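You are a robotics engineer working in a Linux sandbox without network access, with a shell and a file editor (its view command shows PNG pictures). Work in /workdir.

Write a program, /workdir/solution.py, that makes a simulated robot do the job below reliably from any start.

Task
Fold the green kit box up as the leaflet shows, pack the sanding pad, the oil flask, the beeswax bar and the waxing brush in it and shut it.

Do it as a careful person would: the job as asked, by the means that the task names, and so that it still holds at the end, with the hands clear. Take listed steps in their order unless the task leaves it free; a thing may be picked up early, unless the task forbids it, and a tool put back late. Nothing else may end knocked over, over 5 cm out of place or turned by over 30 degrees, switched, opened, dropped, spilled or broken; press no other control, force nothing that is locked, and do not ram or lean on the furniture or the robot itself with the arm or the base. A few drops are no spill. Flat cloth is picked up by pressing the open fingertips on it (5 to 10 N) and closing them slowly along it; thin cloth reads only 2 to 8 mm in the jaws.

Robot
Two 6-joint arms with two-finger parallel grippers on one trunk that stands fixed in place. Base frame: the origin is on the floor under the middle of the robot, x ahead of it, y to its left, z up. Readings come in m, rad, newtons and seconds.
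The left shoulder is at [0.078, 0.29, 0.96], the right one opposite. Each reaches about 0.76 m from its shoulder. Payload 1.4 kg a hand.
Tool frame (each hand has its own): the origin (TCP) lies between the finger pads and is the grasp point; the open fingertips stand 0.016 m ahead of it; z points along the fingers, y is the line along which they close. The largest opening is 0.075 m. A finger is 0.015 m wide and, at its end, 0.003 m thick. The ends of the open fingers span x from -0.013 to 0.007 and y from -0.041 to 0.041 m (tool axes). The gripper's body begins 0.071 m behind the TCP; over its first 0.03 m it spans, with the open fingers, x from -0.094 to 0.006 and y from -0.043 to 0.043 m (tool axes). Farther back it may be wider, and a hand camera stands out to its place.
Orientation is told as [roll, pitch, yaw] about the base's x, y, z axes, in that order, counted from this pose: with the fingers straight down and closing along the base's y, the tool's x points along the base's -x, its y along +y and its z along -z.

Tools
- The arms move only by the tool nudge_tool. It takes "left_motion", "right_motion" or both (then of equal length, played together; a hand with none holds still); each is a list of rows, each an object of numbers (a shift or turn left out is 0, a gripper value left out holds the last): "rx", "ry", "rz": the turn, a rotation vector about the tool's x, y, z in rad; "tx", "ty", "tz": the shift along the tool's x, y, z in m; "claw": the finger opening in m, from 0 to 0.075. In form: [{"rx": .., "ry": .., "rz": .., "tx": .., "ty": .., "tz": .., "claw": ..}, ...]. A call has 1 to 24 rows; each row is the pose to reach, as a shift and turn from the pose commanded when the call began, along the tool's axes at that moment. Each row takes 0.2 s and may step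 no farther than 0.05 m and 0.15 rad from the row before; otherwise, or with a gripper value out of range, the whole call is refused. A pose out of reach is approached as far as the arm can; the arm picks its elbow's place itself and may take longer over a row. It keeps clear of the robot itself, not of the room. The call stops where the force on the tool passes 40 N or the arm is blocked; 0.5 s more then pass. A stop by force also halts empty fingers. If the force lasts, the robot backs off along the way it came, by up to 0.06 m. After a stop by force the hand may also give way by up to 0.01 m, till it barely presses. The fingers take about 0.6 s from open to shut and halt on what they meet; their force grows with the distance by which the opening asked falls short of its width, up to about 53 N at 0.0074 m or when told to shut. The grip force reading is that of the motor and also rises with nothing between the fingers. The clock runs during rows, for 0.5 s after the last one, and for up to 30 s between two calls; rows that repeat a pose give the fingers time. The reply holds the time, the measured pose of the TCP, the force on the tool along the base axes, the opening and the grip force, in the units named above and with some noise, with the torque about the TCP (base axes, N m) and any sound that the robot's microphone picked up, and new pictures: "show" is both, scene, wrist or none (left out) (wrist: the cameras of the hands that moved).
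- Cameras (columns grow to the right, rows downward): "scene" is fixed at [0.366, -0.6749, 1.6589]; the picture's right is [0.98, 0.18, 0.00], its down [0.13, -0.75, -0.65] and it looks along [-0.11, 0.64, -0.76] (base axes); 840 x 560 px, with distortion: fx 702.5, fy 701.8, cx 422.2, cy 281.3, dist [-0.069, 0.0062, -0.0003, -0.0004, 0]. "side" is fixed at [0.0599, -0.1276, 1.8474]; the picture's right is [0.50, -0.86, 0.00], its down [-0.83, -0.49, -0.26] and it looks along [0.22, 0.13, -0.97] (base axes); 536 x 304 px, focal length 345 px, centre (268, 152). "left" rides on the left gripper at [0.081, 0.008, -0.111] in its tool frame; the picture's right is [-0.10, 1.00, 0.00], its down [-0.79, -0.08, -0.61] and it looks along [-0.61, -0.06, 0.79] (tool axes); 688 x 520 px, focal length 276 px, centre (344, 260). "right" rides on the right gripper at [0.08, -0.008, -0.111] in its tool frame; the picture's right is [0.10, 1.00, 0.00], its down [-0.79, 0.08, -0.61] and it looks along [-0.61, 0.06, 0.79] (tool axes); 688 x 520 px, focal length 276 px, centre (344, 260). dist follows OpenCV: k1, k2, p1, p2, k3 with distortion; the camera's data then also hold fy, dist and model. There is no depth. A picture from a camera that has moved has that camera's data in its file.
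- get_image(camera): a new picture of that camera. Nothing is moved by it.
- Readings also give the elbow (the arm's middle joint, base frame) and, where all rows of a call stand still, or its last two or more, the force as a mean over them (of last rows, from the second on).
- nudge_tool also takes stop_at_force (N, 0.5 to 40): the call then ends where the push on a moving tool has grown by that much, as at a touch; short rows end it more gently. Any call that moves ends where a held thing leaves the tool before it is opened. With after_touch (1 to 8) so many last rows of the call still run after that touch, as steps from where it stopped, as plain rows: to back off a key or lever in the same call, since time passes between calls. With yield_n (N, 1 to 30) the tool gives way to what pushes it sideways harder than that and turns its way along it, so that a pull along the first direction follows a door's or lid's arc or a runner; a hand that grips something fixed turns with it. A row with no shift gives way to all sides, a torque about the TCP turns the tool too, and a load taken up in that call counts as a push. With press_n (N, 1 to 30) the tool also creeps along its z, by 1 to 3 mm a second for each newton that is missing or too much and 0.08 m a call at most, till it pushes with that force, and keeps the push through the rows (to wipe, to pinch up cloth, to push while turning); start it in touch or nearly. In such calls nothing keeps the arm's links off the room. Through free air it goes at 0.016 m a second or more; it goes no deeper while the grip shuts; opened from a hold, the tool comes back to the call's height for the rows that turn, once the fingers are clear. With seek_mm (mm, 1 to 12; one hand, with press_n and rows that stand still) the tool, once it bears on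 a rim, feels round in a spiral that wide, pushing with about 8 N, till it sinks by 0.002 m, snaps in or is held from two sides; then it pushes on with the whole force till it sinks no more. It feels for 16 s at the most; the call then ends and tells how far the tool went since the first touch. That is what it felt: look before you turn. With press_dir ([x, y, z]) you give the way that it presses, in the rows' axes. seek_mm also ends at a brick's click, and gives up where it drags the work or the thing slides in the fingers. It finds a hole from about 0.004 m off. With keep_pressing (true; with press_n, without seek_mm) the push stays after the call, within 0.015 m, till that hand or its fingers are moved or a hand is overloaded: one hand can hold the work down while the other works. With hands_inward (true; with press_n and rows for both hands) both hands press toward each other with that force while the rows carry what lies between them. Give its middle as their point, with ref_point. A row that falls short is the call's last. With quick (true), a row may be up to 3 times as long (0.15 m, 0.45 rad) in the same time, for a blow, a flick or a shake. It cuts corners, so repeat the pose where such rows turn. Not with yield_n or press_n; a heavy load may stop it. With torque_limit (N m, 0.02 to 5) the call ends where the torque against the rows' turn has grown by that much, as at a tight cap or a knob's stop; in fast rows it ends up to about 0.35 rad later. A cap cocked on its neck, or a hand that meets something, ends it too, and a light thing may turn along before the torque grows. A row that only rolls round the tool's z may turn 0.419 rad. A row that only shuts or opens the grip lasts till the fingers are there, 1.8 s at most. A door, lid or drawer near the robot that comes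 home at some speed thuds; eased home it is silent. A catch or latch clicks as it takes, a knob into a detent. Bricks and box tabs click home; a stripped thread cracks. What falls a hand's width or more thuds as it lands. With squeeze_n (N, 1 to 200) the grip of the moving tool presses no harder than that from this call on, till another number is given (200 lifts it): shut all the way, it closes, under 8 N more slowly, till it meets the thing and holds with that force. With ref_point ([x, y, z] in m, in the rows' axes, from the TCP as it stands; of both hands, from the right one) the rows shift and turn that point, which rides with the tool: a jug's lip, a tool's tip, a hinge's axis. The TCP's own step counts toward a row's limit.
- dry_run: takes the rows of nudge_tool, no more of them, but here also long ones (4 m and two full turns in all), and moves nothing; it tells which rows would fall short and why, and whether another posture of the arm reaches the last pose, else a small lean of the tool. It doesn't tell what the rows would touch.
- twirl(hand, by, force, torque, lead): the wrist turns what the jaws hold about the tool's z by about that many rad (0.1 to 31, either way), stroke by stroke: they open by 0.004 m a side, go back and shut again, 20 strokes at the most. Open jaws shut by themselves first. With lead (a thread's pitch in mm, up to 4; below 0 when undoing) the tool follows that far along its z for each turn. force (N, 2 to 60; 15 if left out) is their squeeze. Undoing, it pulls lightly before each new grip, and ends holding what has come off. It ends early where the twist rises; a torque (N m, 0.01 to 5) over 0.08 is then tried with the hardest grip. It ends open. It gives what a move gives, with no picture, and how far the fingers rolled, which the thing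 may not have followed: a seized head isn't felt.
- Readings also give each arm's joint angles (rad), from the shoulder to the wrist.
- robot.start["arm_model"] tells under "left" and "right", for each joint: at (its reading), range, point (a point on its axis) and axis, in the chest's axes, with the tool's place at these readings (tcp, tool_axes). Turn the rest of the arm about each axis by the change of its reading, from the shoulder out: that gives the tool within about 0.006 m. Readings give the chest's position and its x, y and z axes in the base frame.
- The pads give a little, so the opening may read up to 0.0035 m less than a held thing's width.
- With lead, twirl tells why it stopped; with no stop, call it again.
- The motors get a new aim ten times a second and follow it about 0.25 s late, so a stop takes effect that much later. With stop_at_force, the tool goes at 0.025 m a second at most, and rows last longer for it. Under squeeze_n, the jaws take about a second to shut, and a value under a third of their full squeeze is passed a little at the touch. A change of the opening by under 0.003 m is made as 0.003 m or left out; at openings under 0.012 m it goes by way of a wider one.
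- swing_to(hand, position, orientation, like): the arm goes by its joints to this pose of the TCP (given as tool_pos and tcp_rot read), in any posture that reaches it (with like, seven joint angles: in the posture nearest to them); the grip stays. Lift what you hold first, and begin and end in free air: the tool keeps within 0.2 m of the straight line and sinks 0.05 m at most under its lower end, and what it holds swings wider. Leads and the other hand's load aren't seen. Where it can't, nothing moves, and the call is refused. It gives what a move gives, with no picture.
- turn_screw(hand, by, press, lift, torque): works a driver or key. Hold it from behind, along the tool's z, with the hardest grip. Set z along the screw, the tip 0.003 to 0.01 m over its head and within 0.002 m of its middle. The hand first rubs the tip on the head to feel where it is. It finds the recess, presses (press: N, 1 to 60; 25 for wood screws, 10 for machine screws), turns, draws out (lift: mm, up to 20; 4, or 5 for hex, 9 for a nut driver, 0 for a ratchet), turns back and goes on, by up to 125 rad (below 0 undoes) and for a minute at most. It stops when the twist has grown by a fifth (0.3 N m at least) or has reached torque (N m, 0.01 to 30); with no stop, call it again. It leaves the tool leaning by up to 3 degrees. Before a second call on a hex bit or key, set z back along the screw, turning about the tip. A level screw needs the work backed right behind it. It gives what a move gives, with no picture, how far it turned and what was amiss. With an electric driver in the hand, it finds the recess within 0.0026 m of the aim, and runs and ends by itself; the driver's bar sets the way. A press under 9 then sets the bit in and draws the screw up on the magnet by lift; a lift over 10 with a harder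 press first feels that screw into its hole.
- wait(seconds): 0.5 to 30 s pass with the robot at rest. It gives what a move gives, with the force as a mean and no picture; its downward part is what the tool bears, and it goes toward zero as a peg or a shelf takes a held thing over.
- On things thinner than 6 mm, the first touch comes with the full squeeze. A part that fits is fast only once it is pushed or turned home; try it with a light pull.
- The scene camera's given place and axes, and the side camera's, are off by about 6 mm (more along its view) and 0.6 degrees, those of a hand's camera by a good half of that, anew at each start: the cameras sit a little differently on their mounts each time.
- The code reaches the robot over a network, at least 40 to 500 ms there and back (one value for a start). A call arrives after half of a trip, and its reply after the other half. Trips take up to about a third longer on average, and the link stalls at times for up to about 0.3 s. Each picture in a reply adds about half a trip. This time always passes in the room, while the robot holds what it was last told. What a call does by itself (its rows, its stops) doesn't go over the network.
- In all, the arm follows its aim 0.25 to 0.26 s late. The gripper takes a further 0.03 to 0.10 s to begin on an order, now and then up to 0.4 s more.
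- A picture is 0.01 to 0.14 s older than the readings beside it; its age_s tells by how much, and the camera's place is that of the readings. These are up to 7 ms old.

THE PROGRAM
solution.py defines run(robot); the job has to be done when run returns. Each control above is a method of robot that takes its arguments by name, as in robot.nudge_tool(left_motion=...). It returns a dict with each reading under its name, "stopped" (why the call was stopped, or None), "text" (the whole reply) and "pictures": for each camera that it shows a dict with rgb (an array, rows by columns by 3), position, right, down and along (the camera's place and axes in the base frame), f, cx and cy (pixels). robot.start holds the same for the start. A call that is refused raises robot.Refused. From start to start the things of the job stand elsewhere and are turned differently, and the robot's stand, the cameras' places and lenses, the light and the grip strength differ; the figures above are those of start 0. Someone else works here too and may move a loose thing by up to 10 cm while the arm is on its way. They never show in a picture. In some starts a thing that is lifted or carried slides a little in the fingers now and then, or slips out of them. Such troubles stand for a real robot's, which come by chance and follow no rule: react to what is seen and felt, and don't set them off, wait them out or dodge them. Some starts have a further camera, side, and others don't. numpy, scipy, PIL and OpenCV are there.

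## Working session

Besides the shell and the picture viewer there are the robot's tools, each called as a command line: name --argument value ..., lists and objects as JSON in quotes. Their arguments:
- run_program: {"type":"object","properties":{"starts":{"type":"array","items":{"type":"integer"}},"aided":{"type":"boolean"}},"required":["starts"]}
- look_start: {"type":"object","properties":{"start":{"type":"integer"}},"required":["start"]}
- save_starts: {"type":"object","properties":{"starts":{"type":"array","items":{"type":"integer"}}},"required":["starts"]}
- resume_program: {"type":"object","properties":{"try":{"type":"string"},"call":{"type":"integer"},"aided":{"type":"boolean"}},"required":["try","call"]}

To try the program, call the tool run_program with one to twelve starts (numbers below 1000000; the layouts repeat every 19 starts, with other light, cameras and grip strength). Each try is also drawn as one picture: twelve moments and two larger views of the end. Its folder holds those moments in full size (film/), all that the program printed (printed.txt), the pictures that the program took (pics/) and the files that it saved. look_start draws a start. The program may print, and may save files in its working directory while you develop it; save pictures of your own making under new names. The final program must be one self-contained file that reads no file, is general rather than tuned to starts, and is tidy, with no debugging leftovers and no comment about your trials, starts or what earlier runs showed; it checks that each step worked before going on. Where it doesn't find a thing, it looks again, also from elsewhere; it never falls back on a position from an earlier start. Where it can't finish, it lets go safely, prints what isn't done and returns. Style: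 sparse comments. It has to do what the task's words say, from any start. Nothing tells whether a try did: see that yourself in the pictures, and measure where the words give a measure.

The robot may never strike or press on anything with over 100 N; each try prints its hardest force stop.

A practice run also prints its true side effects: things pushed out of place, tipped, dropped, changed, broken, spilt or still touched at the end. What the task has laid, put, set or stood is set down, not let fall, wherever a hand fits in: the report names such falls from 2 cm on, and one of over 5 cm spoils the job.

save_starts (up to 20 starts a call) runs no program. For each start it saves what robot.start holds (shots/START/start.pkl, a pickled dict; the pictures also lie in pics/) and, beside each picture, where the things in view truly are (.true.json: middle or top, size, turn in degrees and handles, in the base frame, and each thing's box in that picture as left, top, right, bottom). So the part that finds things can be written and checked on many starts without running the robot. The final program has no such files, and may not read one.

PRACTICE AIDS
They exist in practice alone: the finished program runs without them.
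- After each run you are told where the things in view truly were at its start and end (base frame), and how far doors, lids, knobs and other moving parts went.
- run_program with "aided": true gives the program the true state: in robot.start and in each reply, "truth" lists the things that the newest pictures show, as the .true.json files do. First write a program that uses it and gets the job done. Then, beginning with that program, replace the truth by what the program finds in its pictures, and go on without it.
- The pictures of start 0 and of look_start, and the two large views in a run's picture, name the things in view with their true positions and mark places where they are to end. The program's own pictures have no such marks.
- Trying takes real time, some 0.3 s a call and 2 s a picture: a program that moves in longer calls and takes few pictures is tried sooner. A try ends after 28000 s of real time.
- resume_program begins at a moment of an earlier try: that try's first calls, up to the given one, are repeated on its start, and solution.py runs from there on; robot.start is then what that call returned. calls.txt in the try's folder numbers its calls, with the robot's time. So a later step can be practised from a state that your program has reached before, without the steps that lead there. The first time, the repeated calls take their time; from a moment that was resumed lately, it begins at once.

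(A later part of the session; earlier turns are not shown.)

```bash
cd /workdir && cat src/rig.py src/shut.py src/survey.py
```

```text
# ---------------------------------------------------------------- moving
HOPELESS = 60


class Trouble(Exception):
    pass


class Setback(Trouble):
    pass


class Step:
    """A pose of the hand, with its opening, the force that it pushes with, and the box as it then stands.

    Where the work can give way in one direction only, that is its normal, and load is the force expected along it.
    """

    def __init__(self, T, claw=None, push=np.zeros(3), point=(0, 0, TIP_Z), box=None, normal=None, load=0.0, slant=np.zeros(3)):
        self.T, self.claw, self.push, self.point, self.box = T, claw, push, point, box
        self.normal, self.load, self.slant = normal, load, slant


def tip_of(T):
    return apply(T, (0, 0, TIP_Z))


def stand_gap(spheres):
    return gaps_to_block(spheres[:-5], np.eye(4), (-0.3, -0.5, 0), (0.15, 0.5, 0.89)).min() - 0.026


def other(hand):
    return HANDS[hand == 'left']


class Rig:
    carrying = None

    def __init__(self, robot):
        self.robot, self.reply = robot, robot.start
        self.arms = {hand: Arm(hand, robot.start) for hand in HANDS}
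        self.sight = Sight(self.arms, robot.start['pictures'])
        self.leaflet = None
        self.sounds = []
        self.holder = self.holding = self.held = None
        self.tries = 0
        self.dice = np.random.default_rng(0)

    def note(self, reply):
        self.reply = reply
        for arm in self.arms.values():
            arm.read(reply)
        self.sounds += [word for word in ('click', 'thud') if word in reply['text']]

    @property
    def box(self):
        return self.sight.box

    def pictures(self, *cameras):
        out = []
        for name in cameras:
            if name in HANDS or name in self.sight.mounts:
                data = self.robot.get_image(camera=name)['pictures'][name]
                if name in HANDS:
                    self.arms[name].q = ik(name, cam_pose(data) @ inv(self.arms[name].mount))[0]
                out.append(self.sight.prepare(name, data))
                if name in HANDS and name != self.holder:
                    self.sight.drift(name)
                    self.sight.see_fingers(out[-1])
        return out

    def look(self, *cameras):
        """Brings the estimate up to date; False if the box isn't seen where it should be."""
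        return max(self.sight.fit(picture) for picture in self.pictures(*cameras)) > 0.6

    def send(self, paths, rest=0, **options):
        """Plays the steps of one or both hands."""
        count = max(map(len, paths.values())) + rest
        rows, first = [], {hand: self.arms[hand].cmd for hand in paths}
        last = first
        for i in range(count):
            steps = {hand: path[min(i, len(path) - 1)] for hand, path in paths.items()}
            goal = {hand: self.arms[hand].command(step) for hand, step in steps.items()}
            parts = max(len(line(last[hand], goal[hand], 0.048, 0.145)) for hand in paths)
            rows += [{hand: (between(last[hand], goal[hand], (j + 1) / parts), steps[hand].claw) for hand in paths} for j in range(parts)]
            last = goal
        for k in range(0, len(rows), 24):
            motions = {hand + '_motion': self.arms[hand].rows([row[hand] for row in rows[k:k + 24]]) for hand in paths}
            reply = self.robot.nudge_tool(**motions, **options)
            self.note(reply)
            if reply['stopped']:
                for arm in self.arms.values():
                    arm.resync(reply)
                if 'left the tool' in reply['stopped'] and not self.carrying:
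                    return self.send({**({self.holder: [self.holding]} if self.holder else {}), **{hand: path[-1:] for hand, path in paths.items()}}, 1, **options)
                self.holder = None
                raise Setback(reply['stopped'])
            short = re.search(r'(\w+) hand out of reach.*?row (\d+).*?short by ([\d.]+) m and ([\d.]+) rad', reply['text'])
            if short:
                end = k + int(short[2]) - 1
                for hand in paths:
                    A, B = rows[end - 1][hand][0] if end else first[hand], rows[end][hand][0]
                    whole = np.linalg.norm(B[:3, 3] - A[:3, 3]) + 0.2 * np.linalg.norm(logm(A[:3, :3].T @ B[:3, :3]))
                    self.arms[hand].cmd = between(B, A, min(1.0, (float(short[3]) + 0.2 * float(short[4])) / (whole + 1e-9)) * (hand == short[1]))
                raise Setback(f'the {short[1]} hand fell short of a pose')
        for hand in paths:
            if np.linalg.norm(tip_of(self.arms[hand].pose) - tip_of(self.arms[hand].goal)) > 0.04:
                raise Setback(f'the {hand} hand did not go where it was told')

    def reset(self, hand):
        """Gives the arm's aim anew, as a pose in the room."""
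        position, turned = self.reply[hand + '_tool_pos'], self.reply[hand + '_tcp_rot']
        try:
            reply = self.robot.swing_to(hand=hand, position=list(position), orientation=list(turned), like=list(self.reply[hand + '_joint angles']))
        except self.robot.Refused:
            return
        for name in HANDS if reply['stopped'] else [hand]:
            self.arms[name].resync(reply if reply['stopped'] else self.reply)
        self.note(reply)

    def withdraw(self, hand, by=0.04, claw=None):
        """Draws the hand up and back."""
        T = self.arms[hand].goal
        way = unit(EZ - T[:3, 2])
        self.send({hand: [Step(self.raised(hand, shifted(T, d * way), 0), claw) for d in np.arange(1, 4) * by / 3]})

    def clear(self):
        """Takes both hands away from the work, whatever they were at."""
        order = sorted(HANDS, key=lambda hand: hand == self.holder)
        self.holder, self.carrying, self.sight.tipped = None, None, False
        for hand in order:
            arm = self.arms[hand]
            arm.bias, arm.fade, arm.aim = np.zeros(6), np.zeros(6), arm.q
            with suppress(Setback):
                self.send({hand: [Step(arm.goal, arm.width + 0.012 if arm.width > 0.002 else None)]}, rest=2, squeeze_n=200)
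                self.withdraw(hand, 0.06)
        for hand in order:
            for _ in range(3):
                with suppress(Setback):
                    self.reset(hand)
                    self.travel(hand, home_pose(hand))
                    break

    def move(self, hand, T, claw=None, step=0.03, **options):
        self.send({hand: [Step(P, claw) for P in line(self.arms[hand].goal, T, step)]}, **options)

    def follow(self, hand, steps, limit=14.0, gain=0.7):
        """Goes step by step against a load, making up for what the soft joints fall short."""
        arm = self.arms[hand]
        free, extra = arm.bias, 0.0
        for step in steps:
            if step.normal is not None:
                force = np.clip(0.7 * step.load + extra, 0, limit)
                arm.bias = free + arm.levers(arm.q) @ (force * step.slant) / STIFFNESS
            self.send({hand: [step]})
            if step.normal is None:
                arm.make_up(gain, limit)
            else:
                behind = (tip_of(step.T) - tip_of(arm.pose)) @ step.normal
                extra = force - 0.7 * step.load + gain * behind / ((arm.levers(arm.q) @ step.normal) ** 2 / STIFFNESS).sum()
            self.trace(hand, step)

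    def trace(self, hand, step):
        pass

    def ease(self, hand, steps, rows=5):
        """Goes through the steps while giving up what follow has made up."""
        arm = self.arms[hand]
        arm.fade = arm.bias / rows
        self.send({hand: steps}, rest=max(0, rows - len(steps)))
        arm.bias, arm.fade = np.zeros(6), np.zeros(6)

    # ------------------------------------------------------------ choosing how to hold the hand
    def spheres(self, hand):
        arm = self.arms[hand]
        return arm_spheres(hand, arm.pose, arm.width, arm.q)

    def swept(self, hand, steps):
        arm = self.arms[hand]
        return np.vstack([arm_spheres(hand, s.T, arm.width if s.claw is None else s.claw, arm.joints_for(s.T)[0]) for s in steps])

    def reach_cost(self, hand, T):
        q, short = self.arms[hand].joints_for(T)
        over = np.maximum(np.maximum(Q_LOW - q, q - Q_HIGH) + rad(12), 0) / rad(6)
        return (over ** 4).sum() + (max(0, short + 0.04) / 0.018) ** 4, q

    def room_cost(self, hand, step, q, rival, free=False):
        """How near the arm comes to the furniture, the box and the other arm; free: the fingertips count too."""
        S = arm_spheres(hand, step.T, self.arms[hand].width if step.claw is None else step.claw, q)
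        want = np.clip(0.2 * SETBACK - 0.006, 0.015 if free else -1, 0.025)
        near = (SETBACK > 0.05) | free
        gaps = {'table': (S[:, 2] - S[:, 3] - TABLE - want)[near],
                'leaflet': gaps_to_block(S, self.leaflet, (0, -0.225, 0), (0.05, 0.225, 0.31)) - np.maximum(want, 0.004),
                'stand': 2 * stand_gap(S),
                'box': ((step.box or self.box).gaps(S) - want * 0.7)[near],
                'arm': gaps_between(S, rival) - 0.02 if rival is not None else np.ones(1)}
        self.tight = {name: gap.min() for name, gap in gaps.items()}
        return sum((max(0, -gap) / 0.006) ** 3 for gap in self.tight.values())

    def strain_cost(self, hand, step, q):
        """How near the command for the step's force comes to the most that the joints take, and to the stand."""
        offsets = self.arms[hand].yielding(q, step.push + min(step.load, 14) * step.slant, step.point)
        if not offsets.any():
            return 0.0
        aim = q + offsets
        over = np.maximum(np.maximum(Q_LOW - aim, aim - Q_HIGH), 0).max()
        return (max(0, np.abs(offsets).max() / MOST_OFFSET - 0.7) / 0.2) ** 2 + (over / 0.05) ** 2 + (max(0, -stand_gap(arm_spheres(hand, fk(hand, aim), OPEN, aim))) / 0.003) ** 3

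    def cost(self, hand, steps, rival, ceiling=np.inf, free=False):
        reach = [self.reach_cost(hand, step.T) for step in steps]
        worst = max(c for c, _ in reach) + sum(np.abs(a[1] - b[1]).max() > 2.5 for a, b in zip(reach, reach[1:])) * 100
        room = 0.0
        for step, (_, q) in zip(steps, reach):
            if worst + room >= ceiling:
                break
            room = max(room, self.room_cost(hand, step, q, rival, free) + self.strain_cost(hand, step, q))
        return worst + room

    def choose(self, hand, options, steps_of, rival=None, ceiling=HOPELESS, free=False):
        """Of (dislike, option) pairs, the option whose steps are best in reach and clear, and its cost."""
        best, pick = ceiling, None
        for dislike, option in sorted(options, key=lambda pair: pair[0]):
            if dislike >= best:
                break
            cost = dislike + self.cost(hand, steps_of(option), rival, best - dislike, free)
            if cost < best:
                best, pick = cost, option
        return pick, best

    # ------------------------------------------------------------ through free air
    def joint_path(self, hand, poses):
        arm = self.arms[hand]
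        qs = [arm.joints_for(T)[0] for T in poses]
        out = []
        for a, b in zip(qs, qs[1:]):
            count = int(np.abs(b - a).max() / 0.11) + 1
            out += [arm.true_pose(a + (b - a) * (i + 1) / count, np.zeros(6)) for i in range(count)]
        return out

    def raised(self, hand, T, height):
        """The pose lifted till the fingertips are that high over the table, drawn in as far as the reach needs."""
        T = shifted(T, EZ * max(0, TABLE + height - apply(T, (0, 0, TIP_Z))[2]))
        inward = unit((BASES[hand] - T[:3, 3]) * [1, 1, 0])
        for _ in range(12):
            q, short = self.arms[hand].joints_for(T)
            if short < -0.01:
                break
            T = shifted(T, 0.01 * inward)
        return self.arms[hand].true_pose(np.clip(q, Q_LOW + 0.04, Q_HIGH - 0.04), np.zeros(6))

    def route(self, hand, T, claw):
        """The clearest of some ways to the pose: out from where the hand is, over, and in."""
        arm, rival = self.arms[hand], self.spheres(other(hand))
        here, best = arm.goal, (np.inf, None)
        ways = [(height * 8 + 0.7 * by_home + 6 * (out + into), height, by_home, out, into)
                for height, by_home, out, into in product((0.08, 0.12, 0.17, 0.23, 0.28), (0, 1, 2), (0, 0.05), (0, 0.05))]
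        for dislike, height, by_home, out, into in sorted(ways):
            if dislike >= best[0] or best[0] < 3:
                break
            start, end = here @ frame(p=-out * EZ), T @ frame(p=-into * EZ)
            top, over = self.raised(hand, start, height), self.raised(hand, end, height)
            via = [self.raised(hand, home_pose(hand), height)] * (by_home == 2) + [self.raised(hand, between(top, over, 0.5) @ frame(p=-0.1 * EZ), height)] * (by_home == 1)
            leaving = self.joint_path(hand, [here] + line(here, start, 0.025) + line(start, top, 0.025))
            coming = self.joint_path(hand, [top] + via + line(over, end, 0.025) + line(end, T, 0.025))
            steps = [Step(P) for P in leaving] + [Step(P, claw) for P in coming]
            cost = dislike
            for step in steps:
                free = min(np.linalg.norm(tip_of(step.T) - tip_of(P)) for P in (here, T)) > 0.045
                cost = max(cost, dislike + self.room_cost(hand, step, arm.joints_for(step.T)[0], rival, free) * (1 if free else 0.3))
                if cost >= best[0]:
                    break
            else:
                best = cost, steps
        return best

    def travel(self, hand, T, claw=None):
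        self.travel_cost, steps = self.route(hand, T, claw)
        self.send({hand: thinned(self.arms[hand].goal, steps) + [Step(T, claw)]})


def thinned(T, steps):
    """The steps without those that lie close to the one before."""
    out = []
    for step in steps:
        if len(line(T, step.T, 0.015, 0.06)) > 1:
            out.append(step)
            T = step.T
    return out


def home_pose(hand):
    return frame(DOWN, (0.33, 0.33 if hand == 'left' else -0.36, TABLE + 0.19))


# ---------------------------------------------------------------- shutting
def shut_lid(rig, holds, span=0.07, pin=0.01):
    """One hand pushes the lid over and holds it ajar on both fingertips, the other tucks the flap in."""
    wall, lid, kept = (rig.box.angles[name] for name in ('back wall', 'lid', 'flap'))
    rest = wall + lid

    def state(total, flap=kept):
        upright = min(wall + total - rest, np.interp(total, (140, 160), (90, 87)))
        return rig.box.folded({'back wall': upright, 'lid': total - upright, 'flap': flap})

    def push(option, total, back=0.0, more=0.0):
        along, tilt, lean, roll, low, last = option
        now = state(total)
        R = hand_axes(now.crease('back wall'), min(-last, max(total - 180, np.interp(total, (60, 110), (-tilt, -low)))), lean, roll)
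        side = np.sign(-R[:, 1] @ now.crease('back wall')[:3, 0])
        overlap = np.interp(total, (45, 95), (0.02, PANELS['lid'].length - span - pin))
        T, (out, _) = against(now, 'lid', R, along, overlap, side, back, flank=total < 65)
        claw = np.interp(total, (60, 100), (0, span))
        inward = now.frames['lid'][:3, 2]
        pinning = np.interp(total - 180 + low, (0, 10), (0, 9))
        turning = max(0.0, resistance('lid', total, rest) - pinning * pin) / (out + PANELS['back wall'].length * (total < 90)) + more
        point = (0.002, side * claw / 2 * (turning - pinning) / (turning + pinning + 1e-9), TIP_Z)
        return Step(T @ frame(p=(0, -side * claw / 2, 0)), claw, turning * inward + pinning * unit(inward - EZ), point, now)

    options = [((along / 0.03) ** 2 + ((tilt - 50) / 15) ** 2 + (lean / 25) ** 2 + ((45 - low) / 8) ** 2 + last / 10, (along, tilt, lean, roll, low, last))
               for along, tilt, lean, roll, low, last in product((0, 0.025, -0.025), (50, 40), (0, 15, -15, 30, -30), (0, 180), (45, 38), (0, 10, 20))]
    hand, option = assign(rig, 'shut the lid', options, lambda o: [push(o, rest, 0.01)] + [push(o, a) for a in (45, 65, 90, 120, 145, 165, 180) if a > rest], holds)
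    helper = other(hand)
    approach(rig, hand, lambda: push(option, rest, 0.012).T, 0.0)
    marks = [rest] + [a for a in (55, 80, 100, 120, 133, 145) if a > rest + 6]
    for a, b in zip(marks, marks[1:]):
        rig.send({hand: [push(option, c) for c in np.linspace(a, b, int((b - a) / 5) + 1)[1:]]}); rig.trace(hand, push(option, b)); rig.arms[hand].make_up(0.5, 2)
    rig.sight.expect({name: state(145).angles[name] for name in ('back wall', 'lid')}, 4)
    rig.snap('scene', *HANDS); rig.mark('half')
    let_go(rig)
    rig.trace(hand, push(option, 145))

    def tuck(option, total, flap, back=0.0):
        along, tilt, lean, roll = option
        now = state(total, flap)
        T, (out, _) = against(now, 'flap', hand_axes(now.crease('front wall'), -tilt, lean, roll), along, 0.014, back=back, flank=False)
        return Step(T, 0.0, now.frames['flap'][:3, 2] * resistance('flap', flap, kept) / 0.03, box=now)
    options = [((along / 0.025) ** 2 + ((tilt - 35) / 20) ** 2 + (lean / 30) ** 2 + (roll % 90 != 0) * 0.3, (along, tilt, lean, roll))
               for along, tilt, lean, roll in product((0, 0.02, -0.02), (45, 35, 25, 15, 5), (0, 15, -15, 30, -30, 42, -42), range(0, 360, 45))]
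    grip, cost = rig.choose(helper, options, lambda o: [tuck(o, 155, kept, 0.012), tuck(o, 160, 100)], rig.swept(hand, [push(option, a) for a in (155, 165)]))
    rig.planned(helper, 'tuck', grip, cost, lambda o: [tuck(o, 155, kept, 0.012), tuck(o, 160, 100)])
    way = rig.box.crease('front wall')[:3, 0]
    rig.travel(helper, shifted(tuck(grip, 155, kept, 0.012).T, 0.04 * way), 0.0)
    rig.send({hand: [push(option, a) for a in (148, 151, 153, 155)]}); rig.trace(hand, push(option, 155))
    rig.sight.expect({name: state(155).angles[name] for name in ('back wall', 'lid')}, 4)
    rig.sight.loosen(0.006); rig.look('scene', helper); rig.snap(hand)
    total = rig.box.angles['back wall'] + rig.box.angles['lid']
    rig.follow(helper, [tuck(grip, total, kept, b) for b in (0.012, 0.004, 0.0)], limit=3)
    rig.mark('ready')
    for t, flap in zip((155, 155, 155, 156, 158, 161, 164), (kept + 12, 78, 88, 97, 101, 100, 99)):
        steps = {helper: [tuck(grip, t + (total - 155) * (t < 157), flap)], hand: [push(option, t, more=2 * (t > 157))]}
        rig.send(steps); rig.trace(helper, steps[helper][0]); rig.trace(hand, steps[hand][0]); rig.arms[helper].make_up(0.6, 4)
    rig.snap('scene', *HANDS)
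    last = steps[helper][0]
    rig.ease(helper, [Step(shifted(last.T, d * (way + 0.5 * EZ))) for d in (0, 0.005, 0.015, 0.03, 0.05)]); rig.trace(helper, last)
    rig.send({hand: [push(option, b, more=4) for b in (168, 172, 176, 180)]}); rig.trace(hand, push(option, 180))
    s = push(option, 182, more=10)
    rig.ease(hand, [s]); rig.trace(hand, s); rig.snap('scene', other(hand)); rig.mark('pressed')
    rig.send({hand: [Step(s.T, None, f * s.push, s.point) for f in (0.6, 0.3, 0)] + [Step(shifted(s.T, z * EZ)) for z in (0.01, 0.03, 0.06)]}); rig.trace(hand, s)
    rig.peek()
    for h in HANDS: rig.travel(h, home_pose(h))
    rig.snap('scene'); say(rig.status())
    rig.robot.wait(seconds=20); rig.snap('scene', *HANDS); say(rig.status())


# ---------------------------------------------------------------- getting to know the place
def find_box(rig, pictures):
    sight = rig.sight
    sight.locate([(picture, sight.camera(picture.camera)) for picture in pictures])
    return max([sight.fit(picture) for picture in sorted(pictures, key=lambda picture: picture.camera in HANDS)])


def find_leaflet(rig, pictures):
    """The pose of the leaflet, from the line along which table turns into paper; None if that isn't seen."""
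    cell, length = 0.004, 105
    near = rig.box.pose[0, 3] + 0.05
    grid = np.stack(np.meshgrid(np.arange(0, 0.3, cell), np.arange(-0.45, 0.45, cell), [0], indexing='ij'), -1)[:, :, 0]
    best = (0.08, None)
    for yaw in range(-12, 13):
        F = frame(turn(EZ, yaw), (near, rig.box.pose[1, 3], TABLE))
        votes, weights = 0, 0.2
        for picture in pictures:
            uv = picture.project(rig.sight.camera(picture.camera), apply(F, grid.reshape(-1, 3))).reshape(*grid.shape[:2], 2)
            red, green, blue = (sample(picture.rgb[..., i], uv) + 5 for i in range(3))
            pale, clear = blue / np.maximum(red, green), sample(picture.clear, uv)
            weight = clear[4:] * clear[:-4] * (1 if picture.camera == 'scene' else 0.3)
            votes += weight * np.clip(np.minimum(np.log(blue[4:] / blue[:-4]), 2 * (pale[4:] - pale[:-4])), -0.1, 0.3)
            weights += weight
        score = cv2.blur(votes / weights, (length, 3), borderType=cv2.BORDER_CONSTANT) * (1 - grid[2:-2, :, 0])
        i, j = np.unravel_index(score.argmax(), score.shape)
        if score[i, j] > best[0]:
            best = score[i, j], frame(turn(EZ, yaw) @ turn(EY, 33), apply(F, grid[i + 2, j]))
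    return best[1]


def viewing(hand, target, option):
    swing, lean, roll, distance = option
    way = BASES[hand] - target
    R = turn(EZ, deg(np.arctan2(way[1], way[0])) + swing) @ turn(EY, lean) @ turn(EZ, 180 - swing + roll) @ DOWN
    return at_point(R, target, (-0.01, 0, distance))


def calibrate(rig, hand):
    """The hand looks at the blank in several postures, which shows how far its readings are off."""
    s = 1 if hand == 'left' else -1
    for spot, wish in (((0, -0.03), (0, 0, 0)), ((0, -0.08), (-50 * s, 35, -70 * s)), ((0, -0.03), (0, 35, 0)), ((0, 0), (55 * s, 35, 80 * s)), ((0, -0.03), (0, 12, 95 * s))):
        target = apply(rig.box.pose, (*spot, 0))
        options = [(((np.array(change) / (25, 10, 25, 0.03)) ** 2).sum(), np.r_[wish, 0.11] + change)
                   for change in product((0, 25, -25), (0, 10, 20), (0, 25, -25), (0, 0.04))]
        option, _ = rig.choose(hand, options, lambda o: [Step(viewing(hand, target, o), OPEN)], rig.spheres(other(hand)), 12, True)
        if option is not None:
            rig.travel(hand, viewing(hand, target, option), OPEN)
            rig.look(hand)
```

```bash
cd /workdir && cat src/eye.py src/dev.py
```

```text
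# ---------------------------------------------------------------- pictures
GREEN = 0.09


def cam_pose(data):
    u, _, v = np.linalg.svd(np.c_[data['right'], data['down'], data['along']])
    return frame(u @ v, data['position'])


class Picture:
    def __init__(self, camera, data):
        self.camera = camera
        self.focal = np.array([data['f'], data.get('fy', data['f'])])
        self.centre = np.array([data['cx'], data['cy']]) - 0.5
        self.dist = np.array(data.get('dist', np.zeros(5)), float)
        self.rgb = cv2.GaussianBlur(np.asarray(data['rgb'], np.float32), (0, 0), 0.7)
        red, green, blue = self.rgb.transpose(2, 0, 1)
        self.green = (green - np.maximum(red, 0.85 * blue)) / (cv2.GaussianBlur(green + red, (0, 0), 5) + 10)
        self.clear = np.ones(self.green.shape, np.float32)

    def project(self, C, pts):
        q = (np.asarray(pts) - C[:3, 3]) @ C[:3, :3]
        x, y = (q[:, :2] / np.maximum(q[:, 2:], 1e-3)).T
        r2, k = np.minimum(x * x + y * y, 2.0), self.dist
        scale = 1 + k[0] * r2 + k[1] * r2 * r2
        return np.c_[x * scale + 2 * k[2] * x * y + k[3] * (r2 + 2 * x * x), y * scale + k[2] * (r2 + 2 * y * y) + 2 * k[3] * x * y] * self.focal + self.centre

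    def on_plane(self, C, uv, z):
        flat = cv2.undistortPoints(((np.asarray(uv, float) - self.centre) / self.focal).reshape(-1, 1, 2), np.eye(3), self.dist)[:, 0]
        rays = np.c_[flat, np.ones(len(flat))] @ C[:3, :3].T
        return C[:3, 3] + rays * ((z - C[2, 3]) / np.minimum(rays[:, 2], -1e-6))[:, None]

    def hide(self, C, spheres, margin):
        depth = (spheres[:, :3] - C[:3, 3]) @ C[:3, 2]
        reach = np.linalg.norm(spheres[:, :3] - C[:3, 3], axis=1)
        for uv, r, d, far in zip(self.project(C, spheres[:, :3]), spheres[:, 3] + margin, depth, reach):
            if d > max(1.2 * r, 0.4 * far):
                cv2.circle(self.clear, tuple(int(a) for a in uv), int(self.focal[0] * r * far / d / np.sqrt(d * d - r * r)) + 1, 0, -1)


def sample(image, uv, outside=0.0):
    return map_coordinates(image, [uv[..., 1], uv[..., 0]], order=1, cval=outside)


# ---------------------------------------------------------------- the box's edges in a picture
NAMES = list(PANELS)
SLOTS = [np.array([(32 * s, 65.5), (32 * s, 69.8), (68.3 * s, 69.8), (68.3 * s, 65.5)]) / 1000 for s in (1, -1)]


def within(outline, point):
    return cv2.pointPolygonTest(np.float32(outline[:, :2]), (float(point[0]), float(point[1])), False) >= 0


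def cut_edges():
    """Points along the card's cut edges, their outward directions (both in their panel's frame) and their panels."""
    flats = [apply(panel.flat, panel.outline) for panel in PANELS.values()]
    found = []
    for index, outline in list(enumerate(flats)) + [(0, np.c_[slot, np.full(4, CARD / 2)]) for slot in SLOTS]:
        own, hole = inv(PANELS[NAMES[index]].flat), outline is not flats[index]
        for a, b in zip(outline, np.roll(outline, -1, 0)):
            length = np.linalg.norm(b - a)
            out = np.cross(b - a, EZ) / length
            out *= -1 if within(outline, (a + b) / 2 + 0.0005 * out) != hole else 1
            for t in np.linspace(0.004, length - 0.004, int(length / 0.006)):
                p = a + (b - a) * t / length
                tab = NAMES[index] == 'inner wall' and out[1] > 0.9 and 0.031 < abs(p[0]) < 0.069
                if hole or not (tab or any(within(flat, p + 0.0012 * out) for flat in flats)):
                    found.append((apply(own, p), own[:3, :3] @ out, index))
    return map(np.array, zip(*found))


def lineage(name):
    return [] if name is None else lineage(PANELS[name].parent) + [name]


EDGE_AT, EDGE_OUT, EDGE_PANEL = cut_edges()
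CARRIES = np.array([[hinge in lineage(name) for hinge in NAMES[1:]] for name in NAMES])
HULLS = [ConvexHull(panel.outline[:, :2]).equations for panel in PANELS.values()]


def first_hit(box, eye, pts, owner):
    """How far along the rays to the points (1: at the point) they meet a panel other than their own."""
    hit = np.full(len(pts), np.inf)
    for index, F in enumerate(box.frames.values()):
        start, rays = (eye - F[:3, 3]) @ F[:3, :3], (pts - eye) @ F[:3, :3]
        t = (np.sign(start[2]) * CARD / 3 - start[2]) / (rays[:, 2] + 1e-12)
        inside = ((start[:2] + t[:, None] * rays[:, :2]) @ HULLS[index][:, :2].T + HULLS[index][:, 2]).max(1) < 0
        hit = np.where(inside & (t > 0) & (owner != index), np.minimum(hit, t), hit)
    return hit


def visible_edges(picture, C, box, panels=None):
    """Where green card should end in the picture: the points, their pixels, the outward directions there, and their panels."""
    pick = np.isin(EDGE_PANEL, [NAMES.index(name) for name in panels or NAMES])
    owner, eye = EDGE_PANEL[pick], C[:3, 3]
    F = np.array(list(box.frames.values()))[owner]
    pts = np.einsum('nij,nj->ni', F[:, :3, :3], EDGE_AT[pick]) + F[:, :3, 3]
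    out = np.einsum('nij,nj->ni', F[:, :3, :3], EDGE_OUT[pick])
    face = F[:, :3, 2] * np.sign(((eye - pts) * F[:, :3, 2]).sum(1))[:, None]
    pts += face * CARD / 2
    uv = picture.project(C, pts)
    along = picture.project(C, pts + 0.001 * np.cross(out, face)) - uv
    across = np.c_[along[:, 1], -along[:, 0]] / (np.linalg.norm(along, axis=1)[:, None] + 1e-9)
    per_mm = ((picture.project(C, pts + 0.001 * out) - uv) * across).sum(1)
    across *= np.sign(per_mm)[:, None]
    cut = ((picture.project(C, pts - CARD * face) - uv) * across).sum(1)
    step = out * np.minimum(0.002 / (np.abs(per_mm) + 1e-9), 0.01)[:, None]
    seen = (first_hit(box, eye, pts - step, owner) > 1) & (np.abs(per_mm) > 0.2) & (np.linalg.norm(along, axis=1) > 0.15)
    seen &= (first_hit(box, eye, pts + step, owner) > np.where(cut > 1.3, 1, 99)) & ((pts - eye) @ C[:3, 2] > 0.03)
    seen &= (sample(picture.clear, uv + 4 * across) > 0.99) & (sample(picture.clear, uv - 4 * across) > 0.99)
    return pts[seen], uv[seen], across[seen], owner[seen]


def find_edges(picture, uv, across, reach):
    """The offset from each pixel, within its reach, at which the green ends; NaN where it doesn't."""
    offsets = np.arange(-int(np.max(reach, initial=0)) - 2.5, int(np.max(reach, initial=0)) + 3, 0.5)
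    at = uv[:, None] + offsets[:, None] * across[:, None]
    green = sample(picture.green, at)
    drop = (green[:, :-4] - green[:, 4:]) * (green[:, :-4] > GREEN / 2) * (green[:, 4:] < 0.7 * green[:, :-4]) * (sample(picture.clear, at[:, 4:]) > 0.99)
    share = np.abs(offsets[2:-2]) / (np.reshape(reach, (-1, 1)) + 0.5)
    best = np.clip((np.minimum(drop, 0.12 + 0.1 * drop) * (1 - 0.5 * share) * (share <= 1)).argmax(1), 3, len(offsets) - 8)
    rows = np.arange(len(uv))[:, None]
    peak = (green[:, :-4] - green[:, 4:])[rows, best[:, None] + np.arange(-3, 4)].clip(1e-3) ** 3
    offset = offsets[2:-2][best] + peak @ np.arange(-1.5, 2, 0.5) / peak.sum(1)
    return np.where(drop[rows[:, 0], best] > 0.05, offset, np.nan)


def support(picture, box):
    """By how much the picture bears out a box of this shape."""
    C = box.pose @ picture.view
    pts, uv, across, _ = visible_edges(picture, C, box)
    spread = 0.7 + 0.0015 * picture.focal[0] / ((pts - C[:3, 3]) @ C[:3, 2])
    miss = find_edges(picture, uv, across, 2 * spread + 1)
    return (np.nan_to_num(np.exp(-0.5 * (miss / spread) ** 2)) - 0.35).sum()


def edge_slopes(picture, C, box, pts, across, owner, tipped):
    """How the edges shift in the picture with the camera's pose, the box's pose and its folds."""
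    q = (pts - C[:3, 3]) @ C[:3, :3]
    own = np.c_[across, -(across * q[:, :2]).sum(1) / q[:, 2]] * picture.focal[0] / q[:, 2:]
    world = own @ C[:3, :3].T
    F = np.array(list(box.frames.values()))[1:]
    folds = -np.einsum('nhi,hi->nh', np.cross(pts[:, None] - F[:, :3, 3], world[:, None]), F[:, :3, 1]) * (CARRIES[owner] * 1 - tipped * (np.array(NAMES[1:]) == 'back wall')) * rad(1)
    return np.c_[np.cross(own, q), -own, world[:, :2], np.cross(pts - box.pose[:3, 3], world)[:, 2], folds]


def fingertip(picture, uv):
    """The pixel of a fingertip that stands out against the green near uv, or None."""
    zoom, half = 4, 16
    grid = np.stack(np.meshgrid(*2 * [np.arange(-half, half, 1 / zoom)]), -1) + uv
    green = sample(picture.green, grid)
    around = np.median(green[:6 * zoom])
    count, parts = cv2.connectedComponents(np.uint8(green < (around + np.percentile(green[-3 * zoom:], 10)) / 2))
    if around < GREEN or count != 2 or not parts[-1].any() or parts[0].any() or parts[:half * zoom, [0, -1]].any():
        return None
    top = parts.any(1).argmax()
    return np.array([grid[top:top + 2 * zoom][parts[top:top + 2 * zoom] > 0][:, 0].mean(), grid[top, 0, 1]])


def twist(v):
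    return frame(expm(v[:3]), v[3:6])


def box_at(v, tipped):
    """Tipped: the lid lies on the table, and what the back wall's crease has kept lifts the tray."""
    pose, angles = frame(expm(EZ * v[2]), (v[0], v[1], TABLE)), dict(zip(NAMES, np.r_[0, v[3:]]))
    return Box(pose @ LINKS['back wall'] @ bend(-angles['back wall'] * tipped) @ inv(LINKS['back wall']), angles)


class Sight:
    """One running estimate of both arms' calibration, the fixed cameras' mounts, and the box's pose and folds."""
    PARTS = {'left': slice(0, 22), 'right': slice(22, 44), 'scene': slice(44, 50), 'side': slice(50, 56)}
    BOX = 56
    tipped = False

    def __init__(self, arms, pictures):
        self.arms = arms
        self.mounts = {name: cam_pose(data) for name, data in pictures.items() if name not in HANDS}
        self.x = np.r_[PRIOR_MEAN, PRIOR_MEAN, np.zeros(12 + 2 + len(NAMES))]
        self.cov = np.diag(np.r_[PRIOR_SD, PRIOR_SD, ([0.008] * 3 + [0.006, 0.006, 0.012]) * 2, 0.02, 0.02, 0.06, np.full(len(NAMES) - 1, 0.1)] ** 2)
        self.known = None, None
        for hand in HANDS:
            arms[hand].x = self.x[self.PARTS[hand]]

    @property
    def box(self):
        key = np.r_[self.x[self.BOX:], self.tipped]
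        if not np.array_equal(self.known[0], key):
            self.known = key, box_at(key[:-1], self.tipped)
        return self.known[1]

    def expect(self, angles, doubt=3.0):
        for name, angle in angles.items():
            i = self.BOX + 2 + NAMES.index(name)
            self.x[i], self.cov[i], self.cov[:, i] = angle, 0, 0
            self.cov[i, i] = doubt ** 2

    def doubt(self, names, by):
        i = [self.BOX + 2 + NAMES.index(name) for name in names]
        self.cov[i, i] += by ** 2

    def loosen(self, shift):
        self.cov[self.BOX:self.BOX + 3, self.BOX:self.BOX + 3] += np.diag([1, 1, 50]) * shift ** 2

    def drift(self, hand):
        """A new posture brings errors of its own."""
        i = self.PARTS[hand].start + np.arange(10, 16)
        self.cov[i, i] += np.repeat([0.0006, 0.0005], 3) ** 2

    def camera(self, name, x=None):
        x = (self.x if x is None else x)[self.PARTS[name]]
        if name not in HANDS:
            return self.mounts[name] @ twist(x)
        arm = self.arms[name]
        return arm.true_pose(arm.q, arm.lag, x) @ arm.camera_mount(x)

    def slopes(self, name, measure):
        base = measure(self.x)
        out = np.zeros((len(base), len(self.x)))
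        for i in np.arange(len(self.x))[self.PARTS[name]]:
            out[:, i] = (measure(self.x + 1e-5 * (np.arange(len(self.x)) == i)) - base) / 1e-5
        return out

    def prepare(self, name, data):
        picture, C = Picture(name, data), self.camera(name)
        for hand, arm in self.arms.items():
            spheres = arm_spheres(hand, arm.pose, arm.width, arm.q)
            picture.hide(C, spheres[SETBACK < 0.1] if hand == name else spheres, 0.005 if hand == name else 0.015)
        picture.shake = 0.05
        if name in HANDS:
            picture.clear[345:, 140:580] = 0
            picture.shake = 0.4 + 0.4 * np.linalg.norm(self.arms[name].strain)
        return picture

    def see_fingers(self, picture):
        arm = self.arms[picture.camera]
        for side in (1, -1) if arm.width > 0.03 else (0,) if arm.width < 0.001 else ():
            def pixel(x):
                return picture.project(arm.camera_mount(x[self.PARTS[arm.hand]]), [APEX + [0, side * (arm.width / 2 + APEX_Y), 0]])[0]
            uv = fingertip(picture, pixel(self.x))
            if uv is not None:
                H, miss = self.slopes(arm.hand, pixel), uv - pixel(self.x)
                weight = np.linalg.inv(H @ self.cov @ H.T + np.eye(2))
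                if miss @ weight @ miss < 14:
                    self.x += self.cov @ H.T @ weight @ miss
                    self.cov -= self.cov @ H.T @ weight @ H @ self.cov

    def fit(self, picture, panels=None, commit=True):
        """Lays the box's edges onto the picture; where most of them are found there, the estimate takes that up."""
        C0 = self.camera(picture.camera)

        def offset(x):
            D = inv(C0) @ self.camera(picture.camera, x)
            return np.r_[logm(D[:3, :3]), D[:3, 3]]
        H = np.vstack([self.slopes(picture.camera, offset), np.eye(len(self.x))[self.BOX:]])
        prior = H @ self.cov @ H.T
        prior[:6, :6] += np.diag(np.repeat([0.004, 0.001], 3) * picture.shake) ** 2
        z, info = np.zeros(len(H)), np.linalg.inv(prior)
        for scale in 3 * 0.62 ** np.arange(8):
            C, box = C0 @ twist(z), box_at(self.x[self.BOX:] + z[6:], self.tipped)
            pts, uv, across, owner = visible_edges(picture, C, box, panels)
            if len(pts) < 15:
                return 0.0
            J = edge_slopes(picture, C, box, pts, across, owner, self.tipped)
            reach = np.clip(scale * np.sqrt(((J @ prior) * J).sum(1)), 3, 60)
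            miss = find_edges(picture, uv, across, reach)
            ok = np.isfinite(miss)
            noise = 1.0 + 0.0005 * picture.focal[0] / ((pts[ok] - C[:3, 3]) @ C[:3, 2])
            goal = miss[ok] + J[ok] @ z
            for width in (0.6, 0.3, 0.2):
                weight = 1 / (noise ** 2 + (0.3 * reach[ok]) ** 2) / (1 + ((goal - J[ok] @ z) / (width * reach[ok] + 0.5 * noise)) ** 2) ** 2
                cov = np.linalg.inv(info + (J[ok].T * weight) @ J[ok])
                z = cov @ (J[ok].T * weight) @ goal
        found = (np.abs(goal - J[ok] @ z) < noise).sum() / len(pts)
        picture.view = inv(box_at(self.x[self.BOX:] + z[6:], self.tipped).pose) @ C0 @ twist(z)
        if found > 0.6 and commit:
            gain = self.cov @ H.T @ info
            self.x += gain @ z
            self.cov -= gain @ (prior - cov) @ gain.T
            self.cov = (self.cov + self.cov.T) / 2
        return found

    def settle(self, pictures, choices):
        """Of each choice of guesses at some folds, takes up the one that the pictures bear out best. False if they don't show the box."""
        doubtful = {name for guesses in choices for name in guesses[0]}
        still = [name for name in NAMES if not doubtful & set(lineage(name))]
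        pictures = [picture for picture in pictures if self.fit(picture, still, commit=False) > 0.6]
        for guesses in choices if pictures else ():
            box = self.box
            self.scores = [sum(support(picture, box.folded(guess)) for picture in pictures)
                           - min(2.0, sum(abs(angle - box.angles[name]) for name, angle in guess.items()) / 15) for guess in guesses]
            self.expect(guesses[np.argmax(self.scores)], 2.5)
        for picture in pictures:
            self.fit(picture)
        return bool(pictures)

    def locate(self, pictures):
        """Searches the whole table for the box, folded as it is thought to be."""
        cell, pad = 0.005, 70
        xs, ys = np.arange(-pad, 110 + pad) * cell + 0.15, np.arange(-pad, 170 + pad) * cell - 0.3
        box = self.box.moved(np.eye(4))
        pts = np.vstack([apply(box.frames[name], [(x, y, 0) for x in np.arange(p.low[0] + 0.004, p.high[0], 0.02) for y in np.arange(p.low[1] + 0.004, p.high[1], 0.02)
                                                 if within(p.outline, (x, y))]) for name, p in PANELS.items()])
        level = np.round(pts[:, 2] / 0.015).astype(int)
        layers = {}
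        for k in set(level):
            grid = np.stack(np.meshgrid(xs, ys, [TABLE + CARD + 0.015 * k], indexing='ij'), -1).reshape(-1, 3)
            votes = [sample(np.clip(picture.green / GREEN - 1, -1, 0.5) * picture.clear, picture.project(C, grid)) * (0.4 if picture.camera in HANDS else 1)
                     for picture, C in pictures]
            layers[k] = sum(votes).reshape(len(xs), len(ys))
        best = (-np.inf,)
        for yaw in rad(np.arange(0, 360, 3)):
            cells = np.round(pts @ expm(EZ * yaw).T / cell).astype(int) + pad
            score = sum(layers[k][i:i + 110, j:j + 170] for k, (i, j, _) in zip(level, cells))
            i, j = np.unravel_index(score.argmax(), score.shape)
            best = max(best, (score[i, j], xs[pad + i], ys[pad + j], yaw))
        self.x[self.BOX:self.BOX + 3] = best[1:]
        self.loosen(0.012)


APEX, APEX_Y = np.array([0.004, 0, TIP_Z]), 0.0024

import pickle, base64, zlib, time
np.set_printoptions(precision=1, suppress=True, linewidth=170)
LOG = None
def say(*a): print(*a, file=LOG, flush=True) if LOG else print(*a)
def short(n): return ''.join(w[0] for w in n.split()) if ' ' in n else n[:2]
EDGE = {(372, 185): .165}
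class Spy:
    def __init__(self, robot, g): self.robot, self.g, self.start, self.Refused = robot, g, robot.start, robot.Refused; self.cmd = {h: g.arms[h].cmd for h in HANDS}
    def get_image(self, **k): r = self.robot.get_image(**k); self.g.seen(r); return r
    def wait(self, **k): r = self.robot.wait(**k); self.g.seen(r); return r
    def swing_to(self, **k):
        r = self.robot.swing_to(**k); self.g.seen(r); h = k['hand']; say('  SWING', h, r['stopped'])
        self.cmd[h] = read_pose({h + '_tool_pos': k['position'], h + '_tcp_rot': k['orientation']}, h); return r
    def nudge_tool(self, **k):
        rows = {h: [(self.cmd[h] @ frame(expm([w['r' + c] for c in 'xyz']), [w['t' + c] for c in 'xyz']), w.get('claw')) for w in k[h + '_motion']] for h in HANDS if h + '_motion' in k}
        r = self.robot.nudge_tool(**k); self.g.seen(r)
        for h in rows: self.cmd[h] = read_pose(r, h) if r['stopped'] else rows[h][-1][0]
        self.g.record.append(dict(call=self.g.calls, rows=rows, opt={a: b for a, b in k.items() if 'motion' not in a}, reply={a: b for a, b in r.items() if a != 'pictures'}))
        if r['stopped']:
            self.cmd = {h: read_pose(r, h) for h in HANDS}
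            say('  STOPPED', r['stopped'])
            for h in rows: say('  STOP call', self.g.calls, h, 'rows', len(rows[h]), 'q', deg(ik(h, read_pose(r, h))[0]), 'last', deg(ik(h, rows[h][-1][0])[0]))
        return r
def dump(g):
    d = {k: v for k, v in g.__dict__.items() if k not in ('robot', 'reply', 'arms', 'sight', 'holding', 'log', 'record')}
    s = g.holding
    d.update(arm_dicts={h: dict(a.__dict__) for h, a in g.arms.items()}, sight_dict={k: v for k, v in g.sight.__dict__.items() if k not in ('arms', 'known', 'last')}, hold_state=s and (s.T, s.claw, s.push, s.point))
    return pickle.dumps(d)
def restore(g, data):
    g.__dict__.update(pickle.loads(data))
    g.arms = {h: Arm.__new__(Arm) for h in HANDS}; g.sight = Sight.__new__(Sight)
    g.sight.__dict__.update(g.__dict__.pop('sight_dict'), arms=g.arms, known=(None, None))
    for h, d in g.__dict__.pop('arm_dicts').items(): g.arms[h].__dict__.update(d, x=g.sight.x[Sight.PARTS[h]])
    s = g.__dict__.pop('hold_state'); g.holding = s and Step(*s)
    return g
class DevRig(Rig):
    parts = 1; verbose = True; blind = False; help = True; tries = 0; dice = np.random.default_rng(0)
    def __init__(self, robot, state=None):
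        self.calls = 0; self.true = dict.fromkeys(PANELS, 0.0); self.things = {}; self.log = []
        if state: restore(self, zlib.decompress(base64.b64decode(state))); self.sounds = []; self.reply = robot.start
        else: Rig.__init__(self, robot)
        self.record = []; self.robot = Spy(robot, self)
        self.calls -= 1; self.seen(robot.start)
    def mark(self, name):
        open(f'ck_{name}_{self.calls}.txt', 'w').write(base64.b64encode(zlib.compress(dump(self))).decode())
        say('MARK', name, self.calls, 't', self.time, self.status())
    def seen(self, r):
        self.calls += 1; self.time = r.get('time', getattr(self, 'time', 0))
        if 'click' in r['text'] or 'thud' in r['text']: say('  SOUND', [l for l in r['text'].split('\n') if 'click' in l or 'thud' in l])
        for x in r.get('truth') or []:
            if 'now' in x: self.true[x['name'][14:].replace('lid wing', 'wing').replace('lid flap', 'flap')] = x['now']
            else: self.things[x['name']] = x
        t = {x['name'][14:]: x for x in r.get('truth') or []}
        if 'back wall' not in t and not self.sight.tipped and 'centre' in t.get('lid flap', {}):
            b = rad(np.arange(0, 92, 0.5)); l, f = rad(self.true['lid']), rad(self.true['flap']); B = self.true_pose(); c = apply(inv(B), t['lid flap']['centre'])
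            z = 0.0015 + .053 * np.sin(b) + .1378 * np.sin(b + l) + .0222 * np.sin(b + l + f); y = -.0741 - .053 * np.cos(b) - .1378 * np.cos(b + l) - .0222 * np.cos(b + l + f)
            self.true['back wall'] = deg(b[np.argmin((z - c[2]) ** 2 + (y - c[1]) ** 2)])
    def true_pose(self):
        b = self.things['green kit box']
        return frame(turn(EZ, b['yaw'] + 180), (*b['centre'][:2], TABLE))
    def peek(self):
        self.sight.expect({k: v for k, v in self.true.items() if k != 'base'}, 1.0)
        if self.blind: B = self.true_pose(); self.sight.x[56:59] = B[0, 3], B[1, 3], np.arctan2(B[1, 0], B[0, 0])
    def status(self):
        if 'green kit box' not in self.things: return ''
        b = self.things['green kit box']
        return ' '.join(f'{short(k)}={v:.0f}' for k, v in self.true.items() if abs(v) > 1.5) + f" | {b['centre'][0]:.3f} {b['centre'][1]:.3f} {b['yaw']:.0f}" + (f" tilt {b['tilt']}" if b['tilt'] else '')
    def belief(self):
        b = self.box
        return ' '.join(f'{short(k)}={v:.0f}' for k, v in b.angles.items() if abs(v) > 1.5) + f" | {b.pose[0, 3]:.3f} {b.pose[1, 3]:.3f} {deg(wrap(self.sight.x[58] + np.pi)):.0f}"
    def trace(self, h, s):
        if self.verbose:
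            a = self.arms[h]; B = self.box.pose[:3, :3]
            want = ' '.join(f'{short(k)}:{v:.0f}' for k, v in s.box.angles.items() if abs(v - self.box.angles[k]) > 2) if s.box else ''
            say(f'   {self.calls} {h[0]} {want} err', (apply(a.pose, s.point) - apply(s.T, s.point)) @ B * 1000, 'load', a.load(a.spring - a.q) @ B, f'w {a.width * 1000:.0f}/{-1 if s.claw is None else s.claw * 1000:.0f} g {a.grip:.0f}', self.status())
    def held_state(self):
        if self.holder:
            a = self.arms[self.holder]; say('   holder', self.holder, 'tip err', (apply(a.pose, self.holding.point) - apply(self.holding.T, self.holding.point)) * 1000, 'load', a.load(a.spring - a.q), 'F', a.force)
    def planned(self, hand, what, option, cost, steps_of):
        tight = {}; reach = 0; self.held_state()
        for s in steps_of(option):
            c, q = self.reach_cost(hand, s.T); reach = max(reach, c); self.room_cost(hand, s, q, self.spheres(other(hand)))
            for k, v in self.tight.items(): tight[k] = min(v, tight.get(k, 1))
        say(f'{hand[0]} {what}', str(option).replace('np.float64', ''), f'cost {cost:.1f} reach {reach:.1f}', {k: round(v * 1000) for k, v in tight.items() if v < 0})
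    def pictures(self, *cams):
        out = Rig.pictures(self, *cams)
        for i, p in enumerate(out): self.log.append(dict(cam=p.camera, call=self.calls - len(out) + 1 + i, state=zlib.compress(dump(self))))
        return out
    def look(self, *cams):
        tips = {h: apply(inv(self.box.pose), tip_of(self.arms[h].pose)) for h in cams if h in HANDS}
        f = max(self.sight.fit(picture) for picture in self.pictures(*cams))
        say(f'  {self.calls} look', *cams, f'{f:.2f}', *[(apply(inv(self.box.pose), tip_of(self.arms[h].pose)) - t) * 1000 for h, t in tips.items()], self.errors())
        return f > 0.6
    def errors(self):
        if 'green kit box' not in self.things: return ''
        B = self.true_pose(); b = self.box
        return ('' if self.sight.tipped else f'pose {(b.pose[:2, 3] - B[:2, 3]) * 1000} {deg(wrap(self.sight.x[58] - np.arctan2(B[1, 0], B[0, 0]))):.1f} ') + ' '.join(f'{short(k)}:{b.angles[k]:.0f}/{v:.0f}' for k, v in self.true.items() if abs(v - b.angles[k]) > 3.5)
    def checked(self, choices):
        names = list(choices[-1][0]); sc = np.array(self.sight.scores); b = self.box
        far = np.array([max(abs(g[n] - b.angles[n]) for n in names) > 9 for g in choices[-1]])
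        bad = [n for c in choices for n in c[0] if abs(self.true[n] - b.angles[n]) > 7]
        say('=>', self.calls, self.status(), f'|| margin {sc.max() - sc[far].max():.0f}', self.errors(), 'BADEST' if bad else '')
        if bad and self.help: self.sight.expect({n: self.true[n] for n in bad}, 3)
    def travel(self, h, T, claw=None):
        Rig.travel(self, h, T, claw)
        if self.travel_cost > 12: say(f'  TRAVEL {h} cost {self.travel_cost:.0f}')
    def snap(self, *cams): self.pictures(*cams)
def run(robot):
    global LOG
    LOG = open('log.txt', 'w')
    g = DevRig(robot, STATE)
    try: play(g)
    except Trouble as e: say('TROUBLE', e); print('TROUBLE', e)
    finally:
        say('END', g.calls, g.time, g.status())
        pickle.dump(g.log, open('log.pkl', 'wb')); pickle.dump((g.record, {h: a.__dict__ for h, a in g.arms.items()}), open('record.pkl', 'wb'))
STATE = None
```

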